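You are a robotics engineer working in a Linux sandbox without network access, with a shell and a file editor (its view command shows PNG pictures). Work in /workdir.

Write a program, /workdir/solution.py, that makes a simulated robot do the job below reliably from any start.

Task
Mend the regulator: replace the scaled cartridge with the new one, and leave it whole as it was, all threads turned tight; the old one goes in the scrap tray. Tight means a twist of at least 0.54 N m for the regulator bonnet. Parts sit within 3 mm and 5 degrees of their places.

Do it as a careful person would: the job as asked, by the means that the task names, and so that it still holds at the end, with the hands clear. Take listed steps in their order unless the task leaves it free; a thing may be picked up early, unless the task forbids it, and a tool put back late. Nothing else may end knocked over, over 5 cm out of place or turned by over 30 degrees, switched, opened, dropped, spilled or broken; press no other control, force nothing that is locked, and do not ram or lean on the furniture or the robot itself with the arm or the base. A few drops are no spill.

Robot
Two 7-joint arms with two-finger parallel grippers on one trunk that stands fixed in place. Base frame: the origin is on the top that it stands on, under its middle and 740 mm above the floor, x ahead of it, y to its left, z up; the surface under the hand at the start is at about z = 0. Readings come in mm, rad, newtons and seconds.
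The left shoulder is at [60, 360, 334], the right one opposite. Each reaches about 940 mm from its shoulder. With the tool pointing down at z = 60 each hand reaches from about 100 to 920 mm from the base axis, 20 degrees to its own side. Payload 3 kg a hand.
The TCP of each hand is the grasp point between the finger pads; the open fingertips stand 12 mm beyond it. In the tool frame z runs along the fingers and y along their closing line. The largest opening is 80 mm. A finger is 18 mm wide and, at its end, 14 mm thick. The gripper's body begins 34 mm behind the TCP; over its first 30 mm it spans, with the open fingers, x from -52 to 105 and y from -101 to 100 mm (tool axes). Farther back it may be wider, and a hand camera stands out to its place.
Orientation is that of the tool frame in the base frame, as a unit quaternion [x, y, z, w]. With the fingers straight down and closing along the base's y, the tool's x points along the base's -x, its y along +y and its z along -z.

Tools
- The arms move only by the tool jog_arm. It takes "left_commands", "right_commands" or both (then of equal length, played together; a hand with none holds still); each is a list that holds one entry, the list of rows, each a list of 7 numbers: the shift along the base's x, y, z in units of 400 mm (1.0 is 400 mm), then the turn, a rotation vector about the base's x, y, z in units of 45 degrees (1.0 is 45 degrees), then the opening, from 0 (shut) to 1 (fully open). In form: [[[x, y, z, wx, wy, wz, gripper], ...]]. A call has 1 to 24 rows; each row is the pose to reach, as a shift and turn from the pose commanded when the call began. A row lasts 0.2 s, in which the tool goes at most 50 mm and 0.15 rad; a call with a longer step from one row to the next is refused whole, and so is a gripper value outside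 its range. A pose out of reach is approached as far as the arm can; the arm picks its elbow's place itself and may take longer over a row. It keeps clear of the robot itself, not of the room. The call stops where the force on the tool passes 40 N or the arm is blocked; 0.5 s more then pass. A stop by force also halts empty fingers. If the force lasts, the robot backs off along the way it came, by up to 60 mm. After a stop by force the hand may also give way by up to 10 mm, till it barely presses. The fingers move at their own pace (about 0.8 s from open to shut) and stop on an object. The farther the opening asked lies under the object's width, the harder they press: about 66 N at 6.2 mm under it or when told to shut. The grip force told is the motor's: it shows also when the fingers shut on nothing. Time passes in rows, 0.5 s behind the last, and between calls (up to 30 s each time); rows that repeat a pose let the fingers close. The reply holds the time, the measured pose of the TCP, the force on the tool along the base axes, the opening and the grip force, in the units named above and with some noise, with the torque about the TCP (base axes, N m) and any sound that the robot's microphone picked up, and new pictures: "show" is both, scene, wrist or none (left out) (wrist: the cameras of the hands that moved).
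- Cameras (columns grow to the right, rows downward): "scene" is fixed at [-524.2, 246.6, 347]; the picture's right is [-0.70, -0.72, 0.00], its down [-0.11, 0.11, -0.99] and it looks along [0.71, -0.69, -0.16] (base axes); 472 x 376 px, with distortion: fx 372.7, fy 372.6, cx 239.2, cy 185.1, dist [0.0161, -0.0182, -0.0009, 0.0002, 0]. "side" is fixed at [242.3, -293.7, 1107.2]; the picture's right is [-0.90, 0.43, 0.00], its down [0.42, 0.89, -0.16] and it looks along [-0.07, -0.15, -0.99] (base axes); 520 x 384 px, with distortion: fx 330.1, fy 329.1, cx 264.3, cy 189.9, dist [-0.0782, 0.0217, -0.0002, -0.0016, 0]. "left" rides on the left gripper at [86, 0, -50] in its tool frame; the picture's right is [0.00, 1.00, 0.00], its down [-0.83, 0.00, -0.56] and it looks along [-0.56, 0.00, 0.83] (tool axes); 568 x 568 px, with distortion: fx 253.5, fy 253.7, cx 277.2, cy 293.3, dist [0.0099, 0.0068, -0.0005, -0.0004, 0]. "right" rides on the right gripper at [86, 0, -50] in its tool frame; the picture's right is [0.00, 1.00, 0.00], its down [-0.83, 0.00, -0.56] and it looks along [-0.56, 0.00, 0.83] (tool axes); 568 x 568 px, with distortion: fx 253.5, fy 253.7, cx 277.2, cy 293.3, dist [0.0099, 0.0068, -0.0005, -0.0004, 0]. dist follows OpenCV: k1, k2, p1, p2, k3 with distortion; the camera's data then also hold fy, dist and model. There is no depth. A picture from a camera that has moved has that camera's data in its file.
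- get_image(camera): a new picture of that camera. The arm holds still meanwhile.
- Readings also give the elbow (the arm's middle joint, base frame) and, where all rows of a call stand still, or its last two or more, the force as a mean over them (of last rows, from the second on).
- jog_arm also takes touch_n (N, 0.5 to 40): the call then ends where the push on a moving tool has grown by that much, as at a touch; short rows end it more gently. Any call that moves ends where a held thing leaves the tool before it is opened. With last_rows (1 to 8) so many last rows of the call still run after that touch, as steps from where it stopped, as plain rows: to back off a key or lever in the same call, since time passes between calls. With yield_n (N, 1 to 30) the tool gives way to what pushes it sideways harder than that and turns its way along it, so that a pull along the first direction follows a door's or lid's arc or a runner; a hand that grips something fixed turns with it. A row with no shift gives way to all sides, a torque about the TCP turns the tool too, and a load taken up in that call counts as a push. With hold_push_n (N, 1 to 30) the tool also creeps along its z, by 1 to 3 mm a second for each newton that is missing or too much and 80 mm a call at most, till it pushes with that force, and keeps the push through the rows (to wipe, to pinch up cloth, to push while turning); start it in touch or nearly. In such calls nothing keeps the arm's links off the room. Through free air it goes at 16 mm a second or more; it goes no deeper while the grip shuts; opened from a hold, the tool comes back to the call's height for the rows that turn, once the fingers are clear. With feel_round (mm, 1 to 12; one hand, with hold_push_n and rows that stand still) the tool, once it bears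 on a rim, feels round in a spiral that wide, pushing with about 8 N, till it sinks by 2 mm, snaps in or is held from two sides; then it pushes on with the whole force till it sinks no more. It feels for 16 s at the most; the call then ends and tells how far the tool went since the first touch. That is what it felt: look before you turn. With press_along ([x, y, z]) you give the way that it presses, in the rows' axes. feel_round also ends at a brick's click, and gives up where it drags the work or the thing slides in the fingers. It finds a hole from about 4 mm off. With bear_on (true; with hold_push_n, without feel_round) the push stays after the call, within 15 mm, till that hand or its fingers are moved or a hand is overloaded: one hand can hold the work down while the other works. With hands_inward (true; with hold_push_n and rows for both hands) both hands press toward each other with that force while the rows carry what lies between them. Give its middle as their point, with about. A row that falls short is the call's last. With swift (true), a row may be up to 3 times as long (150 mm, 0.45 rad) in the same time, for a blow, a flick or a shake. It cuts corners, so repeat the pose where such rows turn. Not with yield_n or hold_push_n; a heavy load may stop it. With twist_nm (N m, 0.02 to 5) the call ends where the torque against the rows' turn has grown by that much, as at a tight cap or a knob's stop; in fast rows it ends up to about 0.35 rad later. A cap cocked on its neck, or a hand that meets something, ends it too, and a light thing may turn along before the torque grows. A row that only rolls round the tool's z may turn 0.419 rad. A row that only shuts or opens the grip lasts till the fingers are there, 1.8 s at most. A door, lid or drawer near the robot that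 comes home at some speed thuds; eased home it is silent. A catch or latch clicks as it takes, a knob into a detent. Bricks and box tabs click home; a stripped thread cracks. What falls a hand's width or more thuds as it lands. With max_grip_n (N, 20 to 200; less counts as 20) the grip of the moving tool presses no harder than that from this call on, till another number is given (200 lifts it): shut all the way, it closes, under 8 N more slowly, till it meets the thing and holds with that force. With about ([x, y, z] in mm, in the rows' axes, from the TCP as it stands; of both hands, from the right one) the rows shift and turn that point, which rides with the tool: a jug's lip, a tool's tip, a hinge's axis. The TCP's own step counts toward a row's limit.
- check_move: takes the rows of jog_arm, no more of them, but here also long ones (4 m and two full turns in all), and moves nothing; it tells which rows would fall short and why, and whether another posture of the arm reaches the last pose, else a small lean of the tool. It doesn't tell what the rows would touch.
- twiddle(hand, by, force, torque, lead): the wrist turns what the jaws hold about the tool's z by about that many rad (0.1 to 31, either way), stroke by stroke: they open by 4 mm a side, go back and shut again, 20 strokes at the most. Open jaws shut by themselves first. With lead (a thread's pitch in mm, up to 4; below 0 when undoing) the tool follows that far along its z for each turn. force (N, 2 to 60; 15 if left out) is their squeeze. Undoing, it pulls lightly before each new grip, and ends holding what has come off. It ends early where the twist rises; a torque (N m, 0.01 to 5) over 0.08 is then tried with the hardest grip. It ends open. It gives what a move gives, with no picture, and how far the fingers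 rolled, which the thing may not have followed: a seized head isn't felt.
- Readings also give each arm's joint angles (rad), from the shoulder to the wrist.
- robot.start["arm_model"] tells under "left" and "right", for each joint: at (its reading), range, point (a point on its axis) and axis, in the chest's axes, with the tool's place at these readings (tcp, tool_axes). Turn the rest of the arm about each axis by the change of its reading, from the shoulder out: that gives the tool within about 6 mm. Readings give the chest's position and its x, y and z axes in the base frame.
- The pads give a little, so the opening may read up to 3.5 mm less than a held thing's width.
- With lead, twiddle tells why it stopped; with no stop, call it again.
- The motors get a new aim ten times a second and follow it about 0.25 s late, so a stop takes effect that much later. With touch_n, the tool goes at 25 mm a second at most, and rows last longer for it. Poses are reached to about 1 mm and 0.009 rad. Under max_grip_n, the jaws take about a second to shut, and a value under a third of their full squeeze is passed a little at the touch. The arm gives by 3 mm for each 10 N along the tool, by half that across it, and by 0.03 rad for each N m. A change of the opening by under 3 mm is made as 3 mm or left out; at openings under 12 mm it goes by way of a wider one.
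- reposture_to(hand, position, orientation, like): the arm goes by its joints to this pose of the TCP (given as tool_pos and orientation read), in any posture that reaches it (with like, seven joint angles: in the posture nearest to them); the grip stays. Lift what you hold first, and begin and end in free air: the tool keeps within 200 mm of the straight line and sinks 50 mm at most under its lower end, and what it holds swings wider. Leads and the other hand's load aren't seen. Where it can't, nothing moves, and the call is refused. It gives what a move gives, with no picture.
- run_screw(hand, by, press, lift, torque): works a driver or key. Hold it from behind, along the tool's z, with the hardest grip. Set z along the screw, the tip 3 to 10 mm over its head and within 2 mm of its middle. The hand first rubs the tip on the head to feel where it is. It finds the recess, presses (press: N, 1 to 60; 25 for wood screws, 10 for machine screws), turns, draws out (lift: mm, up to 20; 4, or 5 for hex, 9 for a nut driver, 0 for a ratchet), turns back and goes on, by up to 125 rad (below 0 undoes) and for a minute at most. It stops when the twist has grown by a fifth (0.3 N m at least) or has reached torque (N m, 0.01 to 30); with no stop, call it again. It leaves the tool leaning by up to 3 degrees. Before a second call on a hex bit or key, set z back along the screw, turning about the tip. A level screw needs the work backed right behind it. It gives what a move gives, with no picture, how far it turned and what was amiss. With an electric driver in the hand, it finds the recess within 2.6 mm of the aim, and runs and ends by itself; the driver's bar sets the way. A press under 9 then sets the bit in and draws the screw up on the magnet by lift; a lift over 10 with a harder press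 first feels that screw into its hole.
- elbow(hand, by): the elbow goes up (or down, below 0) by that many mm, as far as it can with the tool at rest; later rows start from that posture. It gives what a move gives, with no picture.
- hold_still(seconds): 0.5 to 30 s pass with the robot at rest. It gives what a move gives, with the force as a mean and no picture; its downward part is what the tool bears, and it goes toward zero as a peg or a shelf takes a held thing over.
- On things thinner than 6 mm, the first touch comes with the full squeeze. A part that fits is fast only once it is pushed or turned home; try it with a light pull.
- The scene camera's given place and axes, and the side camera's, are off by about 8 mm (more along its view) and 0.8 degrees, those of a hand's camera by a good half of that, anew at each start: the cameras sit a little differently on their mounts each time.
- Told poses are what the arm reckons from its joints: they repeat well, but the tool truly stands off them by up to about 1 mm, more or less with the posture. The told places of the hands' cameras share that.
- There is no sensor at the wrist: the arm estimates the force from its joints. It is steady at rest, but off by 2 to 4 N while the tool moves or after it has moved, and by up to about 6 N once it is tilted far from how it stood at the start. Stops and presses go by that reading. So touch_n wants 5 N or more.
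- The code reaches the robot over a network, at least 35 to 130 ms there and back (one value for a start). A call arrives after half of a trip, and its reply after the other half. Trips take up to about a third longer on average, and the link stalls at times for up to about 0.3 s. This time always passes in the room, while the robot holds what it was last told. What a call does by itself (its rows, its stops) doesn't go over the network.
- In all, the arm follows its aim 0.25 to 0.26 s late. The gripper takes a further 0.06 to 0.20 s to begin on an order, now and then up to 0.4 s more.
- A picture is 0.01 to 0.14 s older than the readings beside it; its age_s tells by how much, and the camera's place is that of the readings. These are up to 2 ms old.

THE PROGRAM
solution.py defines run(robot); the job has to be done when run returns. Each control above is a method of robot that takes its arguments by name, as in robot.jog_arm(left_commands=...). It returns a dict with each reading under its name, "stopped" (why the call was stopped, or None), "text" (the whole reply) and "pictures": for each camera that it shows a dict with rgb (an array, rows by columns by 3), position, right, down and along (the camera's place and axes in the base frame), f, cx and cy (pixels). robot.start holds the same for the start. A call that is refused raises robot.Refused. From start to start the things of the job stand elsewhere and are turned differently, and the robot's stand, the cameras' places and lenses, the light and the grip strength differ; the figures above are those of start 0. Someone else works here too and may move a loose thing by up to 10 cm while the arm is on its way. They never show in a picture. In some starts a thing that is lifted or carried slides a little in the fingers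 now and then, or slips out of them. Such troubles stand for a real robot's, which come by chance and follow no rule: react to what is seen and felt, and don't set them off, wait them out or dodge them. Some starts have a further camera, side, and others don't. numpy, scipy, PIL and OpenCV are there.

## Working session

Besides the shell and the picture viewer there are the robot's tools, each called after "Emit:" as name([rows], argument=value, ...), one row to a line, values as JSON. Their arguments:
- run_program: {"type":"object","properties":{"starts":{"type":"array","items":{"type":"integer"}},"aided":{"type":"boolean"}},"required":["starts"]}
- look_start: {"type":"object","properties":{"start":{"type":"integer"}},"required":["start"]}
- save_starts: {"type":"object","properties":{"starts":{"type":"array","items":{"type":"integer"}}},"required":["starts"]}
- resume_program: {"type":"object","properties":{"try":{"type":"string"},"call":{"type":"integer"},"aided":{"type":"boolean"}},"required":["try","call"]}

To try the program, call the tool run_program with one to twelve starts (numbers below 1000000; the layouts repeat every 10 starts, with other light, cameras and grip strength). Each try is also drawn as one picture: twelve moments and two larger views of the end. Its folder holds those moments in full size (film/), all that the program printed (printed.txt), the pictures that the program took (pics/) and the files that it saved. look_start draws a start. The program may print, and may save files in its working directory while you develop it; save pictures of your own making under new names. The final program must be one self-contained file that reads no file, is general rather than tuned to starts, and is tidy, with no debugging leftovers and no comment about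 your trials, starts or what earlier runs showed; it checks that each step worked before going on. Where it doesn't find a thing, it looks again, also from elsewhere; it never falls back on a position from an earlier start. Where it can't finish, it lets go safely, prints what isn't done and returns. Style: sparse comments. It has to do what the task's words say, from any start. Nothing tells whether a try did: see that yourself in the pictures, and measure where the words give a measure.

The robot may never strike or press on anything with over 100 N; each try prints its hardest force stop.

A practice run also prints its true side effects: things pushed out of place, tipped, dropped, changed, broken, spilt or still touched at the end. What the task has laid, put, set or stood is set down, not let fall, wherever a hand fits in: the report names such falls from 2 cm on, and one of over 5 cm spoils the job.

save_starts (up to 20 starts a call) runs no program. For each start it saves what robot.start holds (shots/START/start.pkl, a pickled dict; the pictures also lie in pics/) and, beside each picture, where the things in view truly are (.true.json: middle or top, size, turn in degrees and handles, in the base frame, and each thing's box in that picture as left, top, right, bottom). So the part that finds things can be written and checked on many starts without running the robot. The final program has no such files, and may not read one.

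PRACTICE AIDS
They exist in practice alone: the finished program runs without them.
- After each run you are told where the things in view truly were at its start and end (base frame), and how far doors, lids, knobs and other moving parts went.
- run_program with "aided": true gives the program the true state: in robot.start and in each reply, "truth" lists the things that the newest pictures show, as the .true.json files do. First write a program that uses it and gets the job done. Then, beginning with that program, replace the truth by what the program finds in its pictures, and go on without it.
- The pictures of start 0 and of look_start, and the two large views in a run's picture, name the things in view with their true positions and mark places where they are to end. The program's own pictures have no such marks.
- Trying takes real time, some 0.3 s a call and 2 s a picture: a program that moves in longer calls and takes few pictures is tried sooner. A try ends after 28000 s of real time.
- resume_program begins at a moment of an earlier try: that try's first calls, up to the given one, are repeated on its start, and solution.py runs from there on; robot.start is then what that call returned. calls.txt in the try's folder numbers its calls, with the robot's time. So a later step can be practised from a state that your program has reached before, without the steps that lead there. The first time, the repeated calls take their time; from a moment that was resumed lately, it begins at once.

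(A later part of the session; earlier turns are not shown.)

```bash
cd /workdir; cat src/c_hand.py
```

```text
# Moving a hand

class Refusal(Trouble):
    """The robot did not take a call."""


class Cramped(Trouble):
    """The arm fell short of a pose."""


class Hand:
    """One arm with its gripper and camera; readings is shared by both and always holds the latest reply."""

    def __init__(self, robot, name, readings):
        self.robot, self.name, self.readings = robot, name, readings
        self.arm = Arm(robot.start, name)
        self.opening, self.aim, self.aim_rot = min(self.gap, 80), self.pos, self.rot
        self.part = self.grasp = self.lost = None
        camera = robot.start['pictures'][name]
        self.camera_place = (camera['position'] - self.pos) @ self.rot
        self.camera_axes = np.array([camera[key] for key in ('right', 'down', 'along')]) @ self.rot
        self.mount = np.zeros(6)
        self.rest = self.perch = None

    def read(self, key):
        return np.array(self.readings[f'{self.name}_{key}'], float)

    pos = property(lambda self: self.read('tool_pos'))
    rot = property(lambda self: Rotation.from_quat(self.read('orientation')).as_matrix())
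    yaw = property(lambda self: np.arctan2(-self.rot[0, 1], self.rot[1, 1]))
    q = property(lambda self: self.read('joint angles'))
    gap = property(lambda self: float(self.read('finger_gap')))
    force = property(lambda self: self.read('force'))
    resting = property(lambda self: abs(self.q - self.rest).max() < 0.35)
    twist = property(lambda self: self.read('ft_torque')[2])

    def call(self, control, **arguments):
        try:
            reply = getattr(self.robot, control)(**arguments)
        except self.robot.Refused as refusal:
            raise Refusal(f'a move was refused ({refusal})')
        self.readings.update(reply)
        if reply['stopped']:
            self.aim, self.aim_rot = self.pos, self.rot
        if self.part and self.gap < 7:
            self.lost, self.part = self.part, None
            raise Trouble(f'the {self.lost.name} slipped out of the fingers')
        return reply['stopped']

    def jog(self, shifts, turns, **options):
        """Rows of shifts and turns from the aim, which is the pose last commanded; gives the reason of a stop."""
        rows = [[*map(float, shift / 400), *map(float, turn / (np.pi / 4)), self.opening / 80] for shift, turn in zip(shifts, turns)]
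        self.aim = self.aim + shifts[-1]
        self.aim_rot = Rotation.from_rotvec(turns[-1]).as_matrix() @ self.aim_rot
        return self.call('jog_arm', **{f'{self.name}_commands': [rows]}, **options)

    def tie_aim(self):
        """Without a load the hand stands within a hair of its aim."""
        self.aim = np.clip(self.aim, self.pos - 0.7, self.pos + 0.7)
        turn = Rotation.from_matrix(self.aim_rot @ self.rot.T).as_rotvec()
        self.aim_rot = Rotation.from_rotvec(np.clip(turn, -0.007, 0.007)).as_matrix() @ self.rot

    def shift(self, by, turn=(0, 0, 0), step=35.0, turn_step=0.13, touch=None, **options):
        by, turn, slack = np.array(by, float), np.array(turn, float), self.force
        count = int(max(norm(by) / step, norm(turn) / turn_step)) + 1
        for first in range(0, count, 22):
            if touch:
                options['touch_n'] = float(np.clip(touch - (slack - self.force) @ unit(by), 5, touch))
            shares = np.arange(1, min(22, count - first) + 1) / count
            shares = np.append(shares, shares[-1])
            stopped = self.jog(np.outer(shares, by), np.outer(shares, turn), **options)
            if stopped:
                return stopped
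        return None

    def toward(self, position, orientation, **options):
        return self.shift(position - self.aim, Rotation.from_matrix(orientation @ self.aim_rot.T).as_rotvec(), **options)

    def go(self, position, orientation, within=2.0, **options):
        """A straight move through free air."""
        for _ in range(3):
            stopped = self.toward(position, orientation, **options)
            if stopped:
                raise Trouble(f'the {self.name} hand was stopped on its way ({stopped})')
            self.tie_aim()
            if norm(position - self.aim) < within:
                return
        if norm(position - self.aim) > 3:
            raise Cramped(f'the {self.name} hand did not reach its aim')

    def feel(self, position, orientation, force=LIGHT, step=4.0, expected=np.inf):
        """Goes down until it touches at the expected height, or twice at another; False if the way was free."""
        for _ in range(6):
            if not self.toward(position, orientation, step=step, touch=force):
                return False
            if abs(self.pos[2] - expected) < 1.8:
                break
            expected, step = self.pos[2], min(step, 1.3)
            self.aim[:2] = position[:2]
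            self.shift(2.5 * UP)
        return True

    def set_opening(self, opening):
        self.opening = float(min(opening, 80))
        if opening:
            self.part = None
        self.jog(np.zeros((3, 3)), np.zeros((3, 3)))

    def open(self, opening):
        for _ in range(3):
            self.set_opening(opening)
            if self.gap > self.opening - 4:
                return

    def release(self):
        self.open(self.gap + PLAY)

    def grip(self, part, width):
        opening = self.opening
        self.set_opening(0)
        if abs(self.gap - width) > 3 if width else self.gap < 9:
            self.lost = part
            self.open(opening)
            raise Trouble(f'the fingers did not find the {part.name}')
        self.part = part

    def travel(self, planner, goal):
        """Goes by the joints along a planned path, and plans again where the arm has strayed from it."""
        for _ in range(10):
            last = self.q
            for corner in planner.path(last, goal):
                count = int(max(abs(corner - last)[:6].max() / 0.6, abs(corner - last)[6] / 1.2)) + 1
                if not all(self.step(planner, q) for q in np.linspace(last, corner, count + 1)[1:]):
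                    break
                last = corner
            if norm(self.pos - self.arm.pose(goal)[0]) < 5 and abs(self.q - goal).max() < 0.7:
                return
        raise Trouble(f'the {self.name} arm did not keep to its path')

    def step(self, planner, q):
        position, orientation = self.arm.pose(q)
        try:
            stopped = self.call('reposture_to', hand=self.name, position=position.tolist(), like=q.tolist(),
                                orientation=Rotation.from_matrix(orientation).as_quat().tolist())
        except Refusal:
            # Close to the robot itself only plain moves are taken.
            poses = [self.arm.pose(between) for between in np.linspace(self.q, q, 4)[1:]]
            if planner.follow(self.q, poses, None)[0][0] < -5:
                raise
            for pose in poses:
                self.go(*pose)
        else:
            if stopped:
                raise Trouble(f'the {self.name} arm was stopped on its way ({stopped})')
            self.aim, self.aim_rot = position, orientation
        return abs(self.q - q).max() < 0.35
```

```bash
cd /workdir; sed -n 1,340p src/e_job.py
```

```text
# The job

# How a part is taken: at which height of it, at what width, with what opening, with what turn of the hand from its axis and with
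# what lean; width and turn may be left open. final is the lean at which it is then put in its place, None if it cannot be. Once
# it is held: its held point and its axis in the tool frame, and its Place with the yaw counted from the hand's.
Grasp = namedtuple('Grasp', 'hold width opening turn lean final point axis stance', defaults=(None,) * 3)


def straight(part, lean=0.0):
    return Grasp(part.hold, part.width, part.width + PLAY, None, lean, lean)


def loose(part, hold, opening, turn, lean):
    """A grasp that is only good for carrying; a part that lies askew turns in the fingers."""
    return Grasp(hold, None, opening, turn, lean, lean if part is OLD else None)


def span(part, hold, turn):
    """How wide a lying part is between the fingers."""
    heights = np.linspace(0, part.height, 50)
    points = (heights - hold + 1j * np.outer(np.linspace(-1, 1, 15), np.interp(heights, *zip(*part.profile)))) * np.exp(1j * turn)
    return 2 * abs(points.imag[abs(points.real) < 13]).max()


def grasps(part, place):
    """A lying part is taken so that the hand can stand it up, if there is room for that."""
    if place.rise == UPRIGHT:
        askew = place.z - part.hold > part.seat + 4
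        return [straight(part, lean) for lean in (0.0, 0.25, -0.35, 0.45, 0.7)] + [loose(part, part.height - 14, 80, None, 0.0)] * int(askew)
    tip = UPRIGHT - place.rise
    erecting = [straight(part, lean)._replace(turn=turn, final=lean + (tip if turn else -tip))
                for turn, lean in ((np.pi, -0.3), (0, 0.7), (0, 0.5), (np.pi, 0.0), (0, 0.0))]
    holds = [*product(part.waists, (0, 0.4, -0.4)), *product([part.height / 2], (UPRIGHT, 1.2, -1.2, 0.8, -0.8))]
    carrying = [loose(part, hold, min(span(part, hold, turn) + 14, 80), turn + flip, lean)
                for lean in sorted(np.arange(-6, 11) / 10, key=abs) for hold, turn in holds for flip in (0, np.pi) if span(part, hold, turn) < 72]
    return carrying if part is OLD else erecting + carrying


def tip_depth(lean):
    return FINGERTIP * np.cos(lean) + 9 * abs(np.sin(lean))


def grip_point(part, place, grasp):
    """The TCP for a grasp. A leaning fingertip is kept off the part's shoulder and off the bench; a loose grasp is a shallow one."""
    along = grasp.hold - part.hold or max(tip_depth(grasp.final or 0) - FINGERTIP, 0)
    point = at(place.xy, place.z) + along * axis_of(place.yaw, place.rise)
    if grasp.turn is not None and not grasp.width:
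        point -= (4 + 7 * np.sin(grasp.turn) ** 2) * down(place.yaw + grasp.turn, grasp.lean)[:, 2]
    return at(point, max(point[2], place.z - stance_of(part, place)[1] + tip_depth(grasp.lean) + 2))


class Job:
    def __init__(self, robot):
        self.robot = robot
        readings = dict(robot.start)
        self.hands = [Hand(robot, name, readings) for name in ('right', 'left')]
        self.views = [View(robot.start['pictures'][hand.name], hand, self.hands) for hand in self.hands]
        self.bench = Bench(self.hands)
        self.main = self.strokes = None
        self.scrapped, self.slack = False, 0
        self.tried_spots, self.tried_grasps = [], []

    # Getting about

    def other(self, hand):
        return self.hands[hand is self.hands[0]]

    def planner(self, hand, opening=None):
        """A planner for the arm as things are, or for a later opening and with the other arm at rest."""
        other = self.other(hand)
        posture = other.q if opening is None or other.resting else other.rest
        return Planner(hand.arm, self.bench.shapes, (other.arm, posture), opening or hand.gap, bool(hand.part), self.slack)

    def station(self, hand, position, touch, yaw=None, lean=0.0, sweep=0.0, near=None, opening=58):
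        return self.planner(hand, opening).station(hand.q if near is None else near, position, touch, yaw, lean, sweep)

    def best_station(self, hand, positions, touch, lean, near=None):
        stations = []
        for position in positions:
            stations.append(self.station(hand, position, touch, lean=lean, near=near))
            if stations[-1].room > 25:
                break
        return max(stations, key=lambda station: station.room)

    def choose_rest(self, hand):
        planner, regulator = self.planner(hand), self.bench.regulator[:2]
        places = [at(hand.arm.shoulder, 440) + 390 * axis_of(angle * np.sign(hand.arm.shoulder[1]), 0) for angle in (1.0, 0.6, 0.2, -0.2)]
        stations = [planner.station(hand.q, place, None) for place in places]
        hand.rest = max(stations, key=lambda station: min(station.room, 35) + min(norm(station.xy - regulator), 600) / 20).q

    def choose_main(self):
        """The arm and the stroke that turn the bonnet best."""
        position = at(self.bench.regulator, BONNET.seat + BONNET.hold)
        for sweep, needed in ((2.6, 25), (1.8, 20), (1.2, 14), (0.8, 3)):
            options = [(self.station(hand, position, ['regulator'], sweep=sweep), hand) for hand in self.hands]
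            strokes, main = max(options, key=lambda option: min(option[0].room, 45))
            if strokes.room >= needed:
                return strokes, main
        raise Trouble('neither arm can turn the bonnet')

    def retire(self, hand):
        if not hand.resting:
            hand.travel(self.planner(hand), hand.rest)

    def visit(self, hand, station):
        if station.room < 3:
            raise Trouble('a place is out of the clear reach of the arm')
        self.retire(self.other(hand))
        hand.travel(self.planner(hand), station.q)
        hand.perch = hand.q

    def check_way(self, hand, position, orientation, touch):
        way = [(between, orientation) for between in np.linspace(hand.pos, position, 5)]
        if self.planner(hand).follow(hand.q, way, touch)[0][0] < 0:
            raise Trouble('the way down is not clear')

    def descend(self, hand, position, orientation, touch):
        self.check_way(hand, position, orientation, touch)
        hand.go(position, orientation, within=0.6, touch=BUMP)

    def rise(self, hand):
        """Straight up, or by the joints where the arm is too cramped for that."""
        try:
            if hand.pos[2] < HOVER - 5:
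                hand.go(at(hand.aim, HOVER), hand.aim_rot, within=5)
        except Cramped:
            hand.travel(self.planner(hand), hand.perch)

    # Looking

    def look(self, hand):
        return View(self.robot.get_image(camera=hand.name)['pictures'][hand.name], hand, self.hands)

    def look_round(self, centres, close=False):
        """Views from above at these places, from one side after another; close views have nothing in their way."""
        for centre, yaw in product(centres, (0, UPRIGHT, -UPRIGHT, np.pi)):
            for height, hand in product((250, 400) if close else (400,), sorted(self.hands, key=lambda hand: norm(hand.pos[:2] - centre))):
                position = at(centre, height) - (height - 140) / 2 * axis_of(yaw, 0)
                if not close or self.bench.in_sight(position + down(yaw) @ hand.camera_place, centre):
                    station = self.station(hand, position, None, yaw)
                    if station.room > 20:
                        self.visit(hand, station)
                        yield self.look(hand)
                        break

    def survey(self):
        bench = self.bench
        for hand, way in zip(self.hands, (1, -1)):
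            if hand.rest is None:
                hand.rest = hand.q
                hand.go(at(hand.pos - [np.clip(hand.pos[0] - 420, 0, 60), 0, 0], 440), hand.rot)
                for _ in range(2):
                    hand.shift((0, 0, 0), way * UPRIGHT * UP, turn_step=0.3)
                    self.views.append(self.look(hand))
                hand.rest = hand.q
            find_mount([view for view in self.views if view.hand is hand and view.gap > 70])
        more = self.look_round([(280, 0), (280, -280), (280, 280)])
        while not bench.read(self.views):
            view = next(more, None)
            if view is None:
                break
            self.views.append(view)
        if bench.regulator is None or bench.tray is None:
            raise Trouble('the regulator or the scrap tray is not to be seen')
        for part in (OLD, SPRING, BONNET):
            bench.seat(part, part.seat)
        score, place = max((bench.seek(NEW, [view], bench.regulator, 800, NEW.stances[:1]) for view in self.views), key=lambda found: found[0])
        if score > 0.45:
            bench.put(NEW, place)
        else:
            self.find(NEW, bench.regulator[:2])
        bench.note_clutter(self.views)
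        self.views.clear()
        for hand in self.hands:
            self.choose_rest(hand)

    def find(self, part, near):
        """Looks over the bench until it is sure of a part, or else takes the likeliest; two closer views tell how it lies."""
        bench, examined, found = self.bench, [], []
        for view in self.look_round([near + (0, side) for side in (0, -300, 300)]):
            score, glimpse = bench.seek(part, [view], near, 800, part.stances, shunned=examined)
            if score < 0.25:
                continue
            views = list(islice(self.look_round([glimpse.xy], close=True), 2)) or [view]
            bench.carve([view] + views)
            score, place, seen = bench.identify(part, views, glimpse.xy)
            if seen is not part:
                bench.put(seen, place)
                continue
            examined.append(glimpse.xy)
            if score > 0.33:
                found.append((score - 0.1 * len(self.tried_at(part, place.xy, 50)), place))
                if found[-1][0] > 0.55:
                    break
        if not found:
            raise Trouble(f'the {part.name} is not to be seen', 6)
        bench.put(part, max(found, key=lambda entry: entry[0])[1])

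    def probe(self, part, press=False):
        """Feels with shut fingers whether and how high a part stands in the regulator, and may press it home."""
        hand, top = self.main, at(self.bench.regulator, part.seat + part.height + FINGERTIP)
        station = self.station(hand, top, ['regulator'])
        hand.set_opening(0)
        self.visit(hand, station)
        orientation = down(station.yaw)
        self.descend(hand, top + 42 * UP, orientation, ['regulator'])
        if hand.feel(top - 8 * UP, orientation, step=1.2, expected=top[2]):
            if press:
                hand.go(hand.pos + 2 * UP, orientation)
                hand.feel(top - 17 * UP, orientation, FIRM, 1.0, top[2])
            self.bench.seat(part, part.seat + max(hand.pos[2] - top[2], 0))
        else:
            self.bench.take(part)
            self.bench.missing[part] = top[:2]
        self.rise(hand)

    def recall(self, part):
        """Finds a part that went missing. An old cartridge that was lost by the tray and is not on the bench lies in the tray."""
        bench = self.bench
        if part in bench.missing and part in bench.stack:
            self.probe(part)
        if part in bench.missing:
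            try:
                self.find(part, bench.missing[part])
            except Trouble:
                if part is not OLD or norm(bench.missing[part] - bench.tray[:2]) > STRAY:
                    raise
                self.scrapped = True

    def check_place(self, part, views, within):
        """Updates a part's place from the latest view; it has to be about where it was thought to be."""
        bench = self.bench
        was = bench.places[part]
        score, place = bench.seek(part, views[-1:], was.xy, 136, [stance_of(part, was)], was.yaw + np.linspace(-0.75, 0.75, 7))
        still = place and norm(place.xy - was.xy) < within and abs(wrap(place.yaw - was.yaw)) < 0.3
        if score < (0.2 if still else 0.33 if was.rise == UPRIGHT else 0.6):
            bench.lose(part, was.xy)
            raise Trouble(f'the {part.name} is not where it was')
        pose, _ = trace(views if still else views[-1:], round_rim(part, place[2:]), np.r_[place.xy, place.yaw], ('thing', 'mat'), (5, 3, 2))
        bench.put(part, place._replace(xy=pose[:2], yaw=0.0 if place.rise == UPRIGHT else pose[2]))
        if not still:
            raise Trouble(f'the {part.name} has been moved')

    # Picking up and setting down

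    def approach(self, hand, part, station, grasp):
        """Brings the open fingers round a part, on the bench or in the regulator."""
        bench, inside = self.bench, part in self.bench.stack

        def pose(above):
            place = bench.places[part]
            yaw = station.yaw if grasp.turn is None else place.yaw + grasp.turn
            top = part.height - part.hold if place.rise == UPRIGHT else part.radius
            return grip_point(part, place, grasp) + (above + top if above else 0) * UP, down(yaw, grasp.lean)
        hand.open(grasp.opening)
        self.visit(hand, station)
        if not inside:
            views = [self.look(hand)]
            self.check_place(part, views, 15)
            self.descend(hand, *pose(38), [part.name])
            self.check_place(part, views + [self.look(hand)], 8)
        self.descend(hand, *pose(20), ['regulator' if inside else part.name])
        position, orientation = pose(0)
        if hand.feel(position, orientation, 8):
            if hand.pos[2] > position[2] + 6:
                hand.lost = part
                hand.open(hand.opening + 8)
                raise Trouble(f'the fingers met something over the {part.name}')
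            hand.go(at(position, hand.pos[2] + 1), orientation)

    def hold(self, hand, part, grasp):
        """Notes how the fingers hold a part, which now goes with the hand."""
        place = self.bench.places[part]
        point, axis = np.array([at(place.xy, place.z) - hand.pos, axis_of(place.yaw, place.rise)]) @ hand.rot
        point[1] = (part.hold - grasp.hold) * axis[1]
        hand.grasp = grasp._replace(point=point, axis=axis, stance=place._replace(yaw=place.yaw - hand.yaw, z=stance_of(part, place)[1]))
        self.bench.take(part)

    def pick(self, hand, part, station, grasp):
        """A part on the bench is drawn a little away from what it may lean on."""
        self.approach(hand, part, station, grasp)
        hand.grip(part, grasp.width)
        inside, away = part in self.bench.stack, self.bench.way_out(part)
        self.hold(hand, part, grasp)
        if hand.shift(40 * UP, step=2.5) if inside else hand.shift(25 * UP + away, touch=BUMP + 4):
            hand.lost = part
            hand.release()
            raise Trouble(f'the {part.name} is stuck')
        self.rise(hand)

    def tried_at(self, part, xy, within=20):
        return [grasp for was, there, grasp in self.tried_grasps if was is part and norm(there - xy) < within]

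    def ranked_grasps(self, part, touch):
        """The grasps that leave the hand room, each with the most that it may be worth and what speaks against it."""
        place = self.bench.places[part]
        tried, ranked = self.tried_at(part, place.xy), []
        for grasp in grasps(part, place):
            room, handicap = 20, 8 * (grasp.final is None) + sum(5 * (grasp[:3] == other[:3]) + 7 * (grasp == other) for other in tried)
            if grasp.turn is not None:
                pose = grip_point(part, place, grasp), down(place.yaw + grasp.turn, grasp.lean)
                room = min(self.planner(self.main, grasp.opening).hand_room(*pose, touch), room)
                handicap += 5 * abs(np.sin(2 * grasp.turn))
            if room >= 3:
                ranked.append((room - handicap, handicap, grasp))
        return sorted(ranked, key=lambda entry: -entry[0])

    def ranked_pushes(self, part):
        """Straight strokes of the shut fingers that move a part toward the open, as start, end, yaw and lean."""
        bench, place = self.bench, self.bench.places[part]
        planner, ranked = self.planner(self.main, 1), []
        for way in axis_of(np.arange(16) * TURN / 16, 0):
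            behind, ahead = (middle_of(part, place) + np.outer(np.arange(0, 81, 4), side * way) for side in (-1, 1))
            stroke = np.array([behind[np.argmax(part_shape(part, place)(behind) > 20)], ahead[10]])
            free = np.minimum(bench.apart(ahead[:, :2], [part.name], 25), bench.lookup(bench.inside(bench.top), ahead) - 60)
            if free.min() > min(free[0] - 4, 30):
                for yaw, lean in product(np.arange(16) * TURN / 16, (0.0, 0.25, -0.25, 0.5, -0.5, 0.75, 1.0)):
                    start, end = stroke + (tip_depth(lean) + part.radius / 4 - 3) * UP
                    room = min(planner.hand_room(start, down(yaw, lean), []), planner.hand_room(end, down(yaw, lean), [part.name]))
                    if room >= 3:
                        ranked.append((min(room, 15) + min(free[-1], 90) / 5 + RANDOM.uniform(0, 8), start, end, yaw, lean))
        return [entry[1:] for entry in sorted(ranked, key=lambda entry: -entry[0])]

    def nudge(self, part):
        for (start, end, yaw, lean), hand in product(self.ranked_pushes(part)[:50], self.hands):
            station, orientation = self.station(hand, start, [], yaw, lean, opening=1), down(yaw, lean)
            way = [(between, orientation) for between in np.linspace([at(start, HOVER), start, end], [start, end, at(end, HOVER)], 4, axis=1).reshape(-1, 3)]
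            if station.room >= 3 and min(self.planner(hand, 1).follow(station.q, way, [part.name])[:2]) >= 3:
                hand.set_opening(0)
                self.visit(hand, station)
                hand.lost = part
                self.tried_grasps.append((part, self.bench.places[part].xy, ()))
                self.descend(hand, start, orientation, [])
                hand.toward(end, orientation, step=3.0, touch=BUMP)
                return True
        return False

    def choose_grasp(self, part, goals, touch):
```

```bash
cd /workdir; sed -n 341,650p src/e_job.py
```

```text
        """A hand, a grasp and its station, and a station at one of the goals if the part's held point can be put there."""
        place = self.bench.places[part]
        beside = ['regulator' if part in self.bench.stack else part.name]
        best = -np.inf,
        for n, ((most, handicap, grasp), hand) in enumerate(product(self.ranked_grasps(part, beside), (self.main, self.other(self.main)))):
            if most > best[0] + 1 + n / 10:
                yaw = None if grasp.turn is None else place.yaw + grasp.turn
                source = self.station(hand, grip_point(part, place, grasp), beside, yaw, grasp.lean, opening=grasp.opening)
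                goal = source.room >= 3 and grasp.final is not None and self.best_station(hand, goals, touch, grasp.final, source.q)
                direct = goal and goal.room >= 6
                merit = min(source.room, goal.room if direct else 20, 20) - handicap - 20 * (grasp.final is not None and not direct)
                if source.room >= 3 and merit > best[0]:
                    best = merit, hand, grasp, source, direct and goal
        return best[1:]

    def lift(self, part, goals, touch):
        """Picks a part up; gives the hand and its station at a goal. A part that defies the fingers is pushed for the next try."""
        xy, on_bench = self.bench.places[part].xy, part not in self.bench.stack
        stubborn = len(self.tried_at(part, xy)) % 4 == 3
        try:
            for self.slack in (0, 6, 12):
                choice = self.choose_grasp(part, goals, touch)
                if on_bench and (stubborn or not choice) and self.nudge(part):
                    break
                if choice:
                    hand, grasp, source, goal = choice
                    self.tried_grasps.append((part, xy, grasp))
                    self.pick(hand, part, source, grasp)
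                    return hand, goal
        finally:
            self.slack = 0
        self.bench.lose(part, xy)
        raise Trouble(f'the {part.name} is out of clear reach', 3)

    def fetch(self, part, goals, touch):
        """A part that cannot be taken to a goal at once is put in the open, for the next try."""
        hand, goal = self.lift(part, goals, touch)
        if not goal:
            self.park(hand, self.hands)
            raise Trouble(f'the {part.name} cannot be taken all the way')
        return hand, goal

    def set_down(self, hand, station, z, touch, within):
        """Lowers the held part until it rests, which should be on a top at the height z; gives its Place."""
        part, grasp, orientation = hand.part, hand.grasp, down(station.yaw, station.lean)
        position = at(station.xy, z + grasp.stance.z - (orientation @ grasp.point)[2])
        self.check_way(hand, position + 24 * UP, orientation, touch)
        early = hand.feel(position + 24 * UP, orientation, BUMP, 35.0)
        if not (early or hand.feel(at(position, z), orientation, step=0.8, expected=position[2])) or hand.pos[2] > position[2] + within:
            raise Trouble(f'the {part.name} did not come to rest')
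        yaw = 0.0 if grasp.stance.rise == UPRIGHT else grasp.stance.yaw + hand.yaw
        place = Place((hand.pos + hand.rot @ grasp.point)[:2], yaw, grasp.stance.rise, z + grasp.stance.z)
        hand.release()
        return place

    def lay_ready(self, hand, positions):
        """A station at which a lying part is put down so that the next grasp has room to stand it up."""
        stance = hand.grasp.stance
        for position, grasp, taker in product(positions, grasps(hand.part, stance)[:3], self.hands):
            source = self.station(taker, position, [], lean=grasp.lean)
            if source.room > 18:
                station = self.station(hand, position, [], source.yaw - grasp.turn - stance.yaw, hand.grasp.lean)
                if station.room > 10:
                    return station
        return None

    def park(self, hand, takers=None):
        """Puts the held part on the mat, the way it was when picked up."""
        part, stance = hand.part, hand.grasp.stance
        spots = []
        for xy in self.bench.spots(takers or [hand]):
            if len(spots) < 12 and all(norm(xy - other) > 60 for other in spots + self.tried_spots):
                spots.append(xy)
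        if not spots:
            raise Trouble(f'no free place for the {part.name}')
        positions = [at(xy, max(stance.z, 17)) for xy in spots]
        station = stance.rise != UPRIGHT and self.lay_ready(hand, positions) or self.best_station(hand, positions, [], hand.grasp.lean)
        self.tried_spots.append(station.xy)
        self.visit(hand, station)
        if not self.bench.is_bare(self.look(hand), station.xy):
            raise Trouble(f'no free place for the {part.name}')
        self.bench.put(part, self.set_down(hand, station, 0, [], part.height))
        self.rise(hand)

    def fit(self, part, blocked, seated, force=LIGHT):
        """Lowers a part into the regulator until its foot is at the height seated; where it lands at blocked, feels round."""
        self.recall(part)
        if self.bench.foot(part) < seated + 4:
            return
        goal = at(self.bench.regulator, seated + part.hold)
        hand, station = self.fetch(part, [goal], ['regulator'])
        self.visit(hand, station)
        orientation = down(station.yaw, station.lean)
        home = goal - orientation @ hand.grasp.point
        self.descend(hand, home + (blocked - seated + 15) * UP, orientation, ['regulator'])
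        for offset in SEARCH:
            hand.go(at(home + offset, hand.pos[2]), orientation, within=0.5)
            hand.feel(home + offset - (8 + force / 3) * UP, orientation, force, 1.0, home[2])
            # A part that has slid in the fingers hangs lower, so that the hand stops higher.
            if hand.pos[2] - home[2] < min(blocked - seated - 3.5, 16):
                self.bench.seat(part, seated)
                hand.release()
                self.rise(hand)
                return
            hand.shift(4 * UP)
        raise Trouble(f'the {part.name} does not go in')

    # The bonnet's thread

    def reach_bonnet(self):
        if self.main is None:
            strokes, hand = self.choose_main()
            self.visit(hand, strokes)
            views = []
            for way in (-0.4, 0.4):
                hand.go(at(strokes.xy, HOVER), down(strokes.yaw + way * strokes.sweep))
                views.append(self.look(hand))
            self.bench.see_regulator(views)
            self.strokes, self.main = strokes, hand
        self.approach(self.main, BONNET, self.strokes, straight(BONNET))
        return self.main, self.strokes

    def regrip(self, way):
        """Takes the bonnet afresh, at this share of the stroke from its middle."""
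        hand, place = self.main, self.bench.places[BONNET]
        hand.open(BONNET.width + PLAY)
        hand.tie_aim()
        hand.go(at(place.xy, place.z), down(self.strokes.yaw + way * self.strokes.sweep), turn_step=0.14)
        hand.grip(BONNET, BONNET.width)

    def follow_thread(self, turn):
        self.bench.seat(BONNET, np.clip(self.bench.foot(BONNET) + LEAD * turn / TURN, BONNET.seat, THREAD_START + 1))

    def centre(self, grips):
        """Shut fingers stand evenly about the bonnet, which tells where its axis is along their closing line."""
        hand, pose = self.main, self.bench.regulator
        grips.append((hand.rot[:2, 1], hand.pos[:2]))
        lines = np.array([line for line, _ in grips])
        offsets = np.array([line @ (xy - pose[:2]) for line, xy in grips])
        self.bench.move_regulator(pose + at(np.linalg.solve(lines.T @ lines + 0.02 * np.eye(2), lines.T @ offsets), 0))

    def unscrew(self):
        hand, strokes = self.reach_bonnet()
        grips = []
        for way in (0.5, -0.1):
            self.regrip(way)
            self.centre(grips)
        for stroke in range(int(6 * TURN / strokes.sweep)):
            self.regrip(-0.5)
            self.centre(grips)
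            if hand.shift((LEAD * strokes.sweep / TURN + 1.5) * UP, strokes.sweep * UP, turn_step=0.25 if stroke else 0.1):
                raise Trouble('the bonnet does not turn')
            self.centre(grips)
            self.follow_thread(strokes.sweep)
            if self.bench.foot(BONNET) > THREAD_START - 2 and not hand.shift(12 * UP, step=1.5, touch=7):
                self.bench.seat(BONNET, hand.pos[2] - BONNET.hold)
                self.hold(hand, BONNET, straight(BONNET))
                self.rise(hand)
                return
        raise Trouble('the bonnet does not come off')

    def tighten(self, slack):
        """Turns on in small steps while the thread resists; True once it is tight, or the fingers slip at a twist high enough."""
        twists = []
        for _ in range(11):
            self.main.shift((0, 0, 0), -0.04 * UP)
            twists.append(self.main.twist - slack)
            if min(twists[-2:]) > TIGHT - 0.1 and twists[-1] > TIGHT and len(twists) > 1:
                return True
            if len(twists) > 2 and max(twists[-3:]) < 0.25:
                return False
        return np.mean(twists[-5:]) > TIGHT - 0.15

    def screw_on(self):
        self.fit(BONNET, 89, THREAD_START)
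        hand, strokes = self.reach_bonnet()
        slack = []
        for _ in range(int(7 * TURN / strokes.sweep)):
            self.regrip(0.5)
            slack.append(hand.twist)
            left, before = self.bench.foot(BONNET) - BONNET.seat, hand.yaw
            stopped = hand.shift(-(LEAD * strokes.sweep / TURN + 0.7) * UP, -strokes.sweep * UP,
                                 turn_step=0.16 if left > 1.5 else 0.1, twist_nm=0.3)
            turn = (before - hand.yaw + 0.3) % TURN - 0.3
            self.follow_thread(-turn)
            if stopped and turn < strokes.sweep - 0.45 and self.tighten(np.mean(slack)):
                if left - LEAD * turn / TURN > 2.5:
                    break
                hand.open(BONNET.width + PLAY)
                self.rise(hand)
                return
        hand.open(BONNET.width + PLAY)
        self.rise(hand)
        self.unscrew()
        raise Trouble('the bonnet does not run home on its thread')

    # The steps

    def take_bonnet_off(self):
        self.recall(BONNET)
        if BONNET in self.bench.stack:
            self.unscrew()
            self.park(self.main)

    def take_spring_out(self):
        self.recall(SPRING)
        if SPRING in self.bench.stack:
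            hand, _ = self.lift(SPRING, [at(self.bench.regulator, SPRING.seat + SPRING.hold)], ['regulator'])
            self.park(hand)

    def scrap_old(self):
        def places():
            return placed([(0, 0, 0), (0, 25, 0), (0, -25, 0), (12, 0, 0), (-12, 0, 0)], bench.tray) + (RAISED + height) * UP
        bench = self.bench
        self.recall(OLD)
        if self.scrapped:
            return
        _, height = stance_of(OLD, bench.places[OLD])
        hand, station = self.fetch(OLD, places(), ['tray'])
        for _ in range(4):
            self.visit(hand, station)
            bench.see_tray(self.look(hand))
            if norm(places()[:, :2] - station.xy).min() < 10:
                bench.put(OLD, self.set_down(hand, station, RAISED, ['tray'], 14))
                self.scrapped = True
                self.rise(hand)
                return
            station = self.best_station(hand, places(), ['tray'], station.lean)
        raise Trouble('the scrap tray does not stay in its place')

    def fit_new(self):
        self.fit(NEW, 74, NEW.seat, FIRM)
        self.check_home(NEW, press=True)

    def fit_spring(self):
        self.fit(SPRING, 93, SPRING.seat)
        self.check_home(SPRING)

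    def check_home(self, part, press=False):
        self.probe(part, press)
        if self.bench.foot(part) > part.seat + 2.5:
            raise Trouble(f'the {part.name} does not go home')

    def stand_clear(self):
        for hand in self.hands:
            self.retire(hand)

    def recover(self):
        """After a trouble: the hands come up, and a part that is still held goes onto the bench."""
        for hand in self.hands:
            if hand.lost:
                self.bench.lose(hand.lost, hand.pos[:2], STRAY)
                hand.lost = None
            if hand.part in self.bench.stack:
                hand.release()
            self.rise(hand)
            if hand.part:
                self.park(hand)

    def let_go(self):
        """Lowers what cannot be parked onto whatever is under it."""
        for hand in self.hands:
            if hand.part and hand.feel(at(hand.pos, 0), hand.aim_rot):
                hand.release()
                self.rise(hand)

    def attempt(self, step, tries):
        """Gives None when the step has worked, else its last trouble."""
        trouble = None
        while tries > 0:
            try:
                if trouble:
                    self.recover()
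                return step()
            except Trouble as found:
                trouble = found
                tries -= found.tries
        return trouble

    def run(self):
        steps = [('find the regulator, the scrap tray and the new cartridge', self.survey, 8),
                 ('take the bonnet off', self.take_bonnet_off, 8),
                 ('take the spring out', self.take_spring_out, 8),
                 ('put the old cartridge in the scrap tray', self.scrap_old, 16),
                 ('fit the new cartridge', self.fit_new, 16),
                 ('fit the spring', self.fit_spring, 16),
                 ('screw the bonnet on tight', self.screw_on, 16),
                 ('move the hands clear', self.stand_clear, 3)]
        for n, (name, step, tries) in enumerate(steps):
            trouble = self.attempt(step, tries)
            if trouble:
                if self.attempt(self.recover, 3):
                    self.attempt(self.let_go, 1)
                elif step == self.scrap_old and OLD not in self.bench.stack:
                    print(f'Not done, as {trouble}: {name}.')
                    continue
                print(f'Stopped, as {trouble}. Not done: ' + '; '.join(name for name, _, _ in steps[n:]) + '.')
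                return


def run(robot):
    Job(robot).run()
```

```bash
cd /workdir; ls runs | tail -30; grep -n 'blocked' runs/020_start135/log.txt | head -20 | cut -c1-400; cat dev/hooks.py; cat dev/drop.py
```

```text
018_start118
018_start119
018_start120
018_start121
018_start122
018_start125
019_start72
019_start73
019_start74
019_start75
019_start76
019_start77
019_start78
019_start79
019_start80
019_start81
019_start82
019_start83
020_start126
020_start127
020_start128
020_start129
020_start130
020_start131
020_start132
020_start133
020_start134
020_start135
021_start0
021_start2
683:!! 406 _jf>find>visit>travel>_hs stopped (right hand): the arm was blocked (upper arm on something outside); the commanded pose is now the measured one
686:!! 406 TROUBLE the right arm was stopped on its way (stopped (right hand): the arm was blocked (upper arm on something outside); the commanded pose is now the measured one)
691:!! 407 _jf>find>visit>travel>_hs stopped (right hand): the arm was blocked (upper arm on something outside); the commanded pose is now the measured one
694:!! 407 TROUBLE the right arm was stopped on its way (stopped (right hand): the arm was blocked (upper arm on something outside); the commanded pose is now the measured one)
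699:!! 408 _jf>find>visit>travel>_hs stopped (right hand): the arm was blocked (upper arm on something outside); the commanded pose is now the measured one
702:!! 408 TROUBLE the right arm was stopped on its way (stopped (right hand): the arm was blocked (upper arm on something outside); the commanded pose is now the measured one)
707:!! 409 _jf>find>visit>travel>_hs stopped (right hand): the arm was blocked (upper arm on something outside); the commanded pose is now the measured one
710:!! 409 TROUBLE the right arm was stopped on its way (stopped (right hand): the arm was blocked (upper arm on something outside); the commanded pose is now the measured one)
715:!! 410 _jf>find>visit>travel>_hs stopped (right hand): the arm was blocked (upper arm on something outside); the commanded pose is now the measured one
718:!! 410 TROUBLE the right arm was stopped on its way (stopped (right hand): the arm was blocked (upper arm on something outside); the commanded pose is now the measured one)
723:!! 411 _jf>find>visit>travel>_hs stopped (right hand): the arm was blocked (upper arm on something outside); the commanded pose is now the measured one
726:!! 411 TROUBLE the right arm was stopped on its way (stopped (right hand): the arm was blocked (upper arm on something outside); the commanded pose is now the measured one)
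731:!! 412 _jf>find>visit>travel>_hs stopped (right hand): the arm was blocked (upper arm on something outside); the commanded pose is now the measured one
734:!! 412 TROUBLE the right arm was stopped on its way (stopped (right hand): the arm was blocked (upper arm on something outside); the commanded pose is now the measured one)
739:!! 413 _jf>find>visit>travel>_hs stopped (right hand): the arm was blocked (upper arm on something outside); the commanded pose is now the measured one
742:!! 413 TROUBLE the right arm was stopped on its way (stopped (right hand): the arm was blocked (upper arm on something outside); the commanded pose is now the measured one)
747:!! 414 _jf>find>visit>travel>_hs stopped (right hand): the arm was blocked (upper arm on something outside); the commanded pose is now the measured one
750:!! 414 TROUBLE the right arm was stopped on its way (stopped (right hand): the arm was blocked (upper arm on something outside); the commanded pose is now the measured one)
755:!! 415 _jf>find>visit>travel>_hs stopped (right hand): the arm was blocked (upper arm on something outside); the commanded pose is now the measured one
758:!! 415 TROUBLE the right arm was stopped on its way (stopped (right hand): the arm was blocked (upper arm on something outside); the commanded pose is now the measured one)

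# ---------------- development hooks ----------------
import pickle as _pk, time as _tm, traceback as _tb, inspect as _in
np.set_printoptions(precision=2, suppress=True, linewidth=220)
SEEN = {}
_LOG = open('log.txt', 'w', buffering=1)
_print = print
EVENTS = []
def log(*a): _print(*a, file=_LOG)
def event(*a): log('!!', *a); EVENTS.append(' '.join(map(str, a))[:170])
def print(*a): event('PRINT', *a)
class Spy:
    def __init__(s, robot):
        s._r = robot; s.start = robot.start; s.Refused = robot.Refused; s.n = 0; s.k = 0; s.last = dict(robot.start); s.t0 = _tm.process_time(); s.held = {}
        s.see(robot.start)
        _pk.dump(robot.start, open('p00.pkl', 'wb'))
    def see(s, r):
        t = r.get('truth') or []
        for x in (t['things'] if isinstance(t, dict) else t):
            if x['name'] == 'scrap tray' and 'top' not in x: continue
            old = SEEN.get(x['name']); c = np.array(x.get('centre', x.get('top')))
            near = min(norm(c - s.last[h+'_tool_pos']) for h in ('left', 'right'))
            if old and near > 45 and x['name'] not in s.held and norm(c - old.get('centre', old.get('top'))) > 3 and old.get('near', 99) > 45:
                event(s.n, 'MOVED', x['name'], old.get('centre', old.get('top')), c, x.get('tilt'))
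            SEEN[x['name']] = {**x, 'near': near, 'n': s.n}
    def __getattr__(s, name):
        def f(**kw):
            s.n += 1
            who = '>'.join(fr.function for fr in reversed(_in.stack(0)[1:10]) if fr.function not in ('call', 'jog', 'run', 'shift', 'toward', '<module>', 'f', '_run', 'main', 'step', 'attempt', '<genexpr>', '<lambda>', '_run_code', '_run_module_as_main', 'set_opening', 'look', 'look_round'))
            cpu = _tm.process_time() - s.t0
            try: r = getattr(s._r, name)(**kw)
            except Exception as e:
                s.n -= 1; s.t0 = _tm.process_time()
                event(s.n, who[-30:], 'REFUSED', e); log('    ', kw.get('hand'), s.last.get(kw.get('hand', '')+'_joint angles'), np.round(kw.get('like', []), 3).tolist()); raise
            s.t0 = _tm.process_time()
            if name == 'get_image':
                s.k += 1; s.see(r)
                _pk.dump({'pic': r['pictures'][kw['camera']], 'cam': kw['camera'], 'read': {k: v for k, v in s.last.items() if k not in ('pictures', 'truth')}, 'truth': r.get('truth'), 'seen': SEEN, 'who': who}, open('p%02d.pkl' % s.k, 'wb'))
                log(s.n, who[-40:], 'PIC p%02d' % s.k, 'cpu%.1f' % cpu if cpu > 1 else ''); return r
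            s.last.update(r); s.see(r)
            h = kw.get('hand') or ('left' if 'left_commands' in kw else 'right')
            R = Rotation.from_quat(r[h+'_orientation']).as_matrix()
            extra = [x for x in r['text'].split('\n') if x and not x.startswith(('head ', 'left_', 'right_', 'chest', 'clock', 'left joints', 'right joints', 'stops so far', 'stopped', 'head pan'))]
            dev = 'dev %.2f' % abs(np.array(r[h+'_joint angles']) - kw['like']).max() if 'like' in kw else ''
            held, now = '', {}
            if r[h+'_finger_force'] > 10:
                for k, t in SEEN.items():
                    if 'centre' in t and ('cartridge' in k or 'regulator' in k) and t['n'] == s.n:
                        d = np.array(t['centre']) - r[h+'_tool_pos']
                        if norm(d) < 36 and abs(t['size'][0] - {0: 40, 1: 24, 2: 54}[int(np.searchsorted([20, 29], r[h+'_finger_gap']))]) < 3:
                            held += '[%s %s t%s]' % (k[-6:], np.round(d @ R, 0), t.get('tilt')); now[k] = d @ R
                            if k in s.held and norm(now[k] - s.held[k]) > 2.2 and 'screw' not in who: event(s.n, who[-25:], 'SLID', k, s.held[k], now[k], 't', t.get('tilt'))
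            s.held = now
            stop = str(r['stopped'] or '')
            if stop and 'as much as was asked' not in stop and 'by the amount asked' not in stop: event(s.n, who[-25:], stop[:130])
            if extra: event(s.n, who[-25:], extra)
            log(s.n, who[-40:], h[0], 't%.0f' % r['clock'], 'cpu%.1f' % cpu if cpu > 1 else '', r[h+'_tool_pos'], 'y%.1f' % np.degrees(np.arctan2(-R[0,1], R[1,1])), 'F', r[h+'_force'], 'T', r[h+'_ft_torque'][2], 'g', r[h+'_finger_gap'], dev, held, 'STOP' if stop else '')
            return r
        return f
_init = Trouble.__init__
def _ti(s, *a): _init(s, *a); event(SPY[0].n, 'TROUBLE', a[0]) if not isinstance(s, Refusal) else None
Trouble.__init__ = _ti
def _wrap(obj, name, fmt):
    f = getattr(obj, name) if not isinstance(obj, dict) else obj[name]
    def g(*a, **k):
        r = f(*a, **k); log('   #', name, *fmt(r, *a)); return r
    setattr(obj, name, g) if not isinstance(obj, dict) else obj.__setitem__(name, g)
def _tr(part):
    t = [v for k, v in SEEN.items() if part.name.replace('old', 'scaled') in k]
    return ('true', t[0].get('centre'), t[0].get('tilt'), t[0].get('yaw')) if t else ()
_wrap(globals(), 'find_part', lambda r, v, part, *a: (part.name, '%.2f' % r[0], r[1] and np.r_[r[1].xy, r[1].yaw, r[1].rise], *_tr(part)))
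_wrap(globals(), 'trace', lambda r, *a: (r[0], '%.2f' % r[1]))
_wrap(Job, 'station', lambda r, s, hand, pos, *a: (hand.name[0], pos, 'yaw %.2f lean %.2f sweep %.1f room %.0f' % r[2:]))
_wrap(Bench, 'read', lambda r, s, *a: (r, s.regulator, s.tray, s.leaflet))
_wrap(Bench, 'see_tray', lambda r, s, *a: (r, s.tray))
SPY = []
_run = run
def run(robot):
    SPY.append(Spy(robot))
    try: _run(SPY[0]); event('END t%.0f calls %d cpu %.0f' % (SPY[0].last['clock'], SPY[0].n, _tm.process_time()))
    except Exception as e: log(_tb.format_exc()); event('EXC', repr(e), [f.name for f in _tb.extract_tb(e.__traceback__)][-5:])
    for e in EVENTS[-6:]: _print(e)

# ---------------- practice only: lets go of each carried part once ----------------
_DONE = set(); _RNG = []; WHICH = globals().get('WHICH', ('take_bonnet_off', 'take_spring_out', 'scrap_old', 'fit_new', 'fit_spring', 'screw_on'))
def _step_name():
    names = [f.function for f in _in.stack(0)]
    return next((n for n in ('take_bonnet_off', 'take_spring_out', 'scrap_old', 'fit_new', 'screw_on', 'fit_spring') if n in names), None)
def _maybe(hand, way, chance):
    if not _RNG: _RNG.append(np.random.default_rng(int(np.asarray(hand.robot.start['pictures']['left']['rgb'], int).sum())))
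    name = _step_name()
    if hand.part and name in WHICH and name not in _DONE and _RNG[0].random() < chance:
        _DONE.add(name); event(SPY[0].n, 'INJECT', hand.part.name, hand.pos)
        way = np.array(way, float); n = 4; wait = _RNG[0].integers(0, 3)
        rows = [[*map(float, way * (k + 1) / n / 400), 0, 0, 0, 0 if k < wait else (hand.gap + 9) / 80] for k in range(n)]
        r = hand.robot.jog_arm(**{hand.name + '_commands': [rows]}); hand.readings.update(r); hand.aim, hand.aim_rot = hand.pos, hand.rot
        hand.robot.hold_still(seconds=2)
        hand.set_opening(0)
_hstep = Hand.step
def _hs(hand, planner, q):
    way = hand.arm.pose(q)[0] - hand.pos
    _maybe(hand, unit(way) * min(norm(way), 110), 0.5)
    return _hstep(hand, planner, q)
Hand.step = _hs
_jrise = Job.rise
def _jr(job, hand):
    if hand.part and hand.pos[2] < 140:
        hand.go(at(hand.aim, 140), hand.aim_rot, within=5)
        _maybe(hand, (0, 0, 70), 0.3)
    return _jrise(job, hand)
Job.rise = _jr
_jfind = Job.find
def _jf(job, part, near):
    try: _jfind(job, part, near)
    finally:
        p = job.bench.places.get(part); t = [v for k, v in SEEN.items() if part.name.replace('old', 'scaled') in k and 'spanner' not in k][0]
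        event(SPY[0].n, 'FIND', part.name, p and np.round(at(p.xy, p.z) + (part.height / 2 - part.hold) * axis_of(p.yaw, p.rise)), p and '%.1f' % p.rise, 'true', t['centre'], t['tilt'], 'n', t['n'], 'rel', np.round((t['centre'] - at(job.bench.regulator, 0)) @ spin(job.bench.regulator[2])))
Job.find = _jf
```

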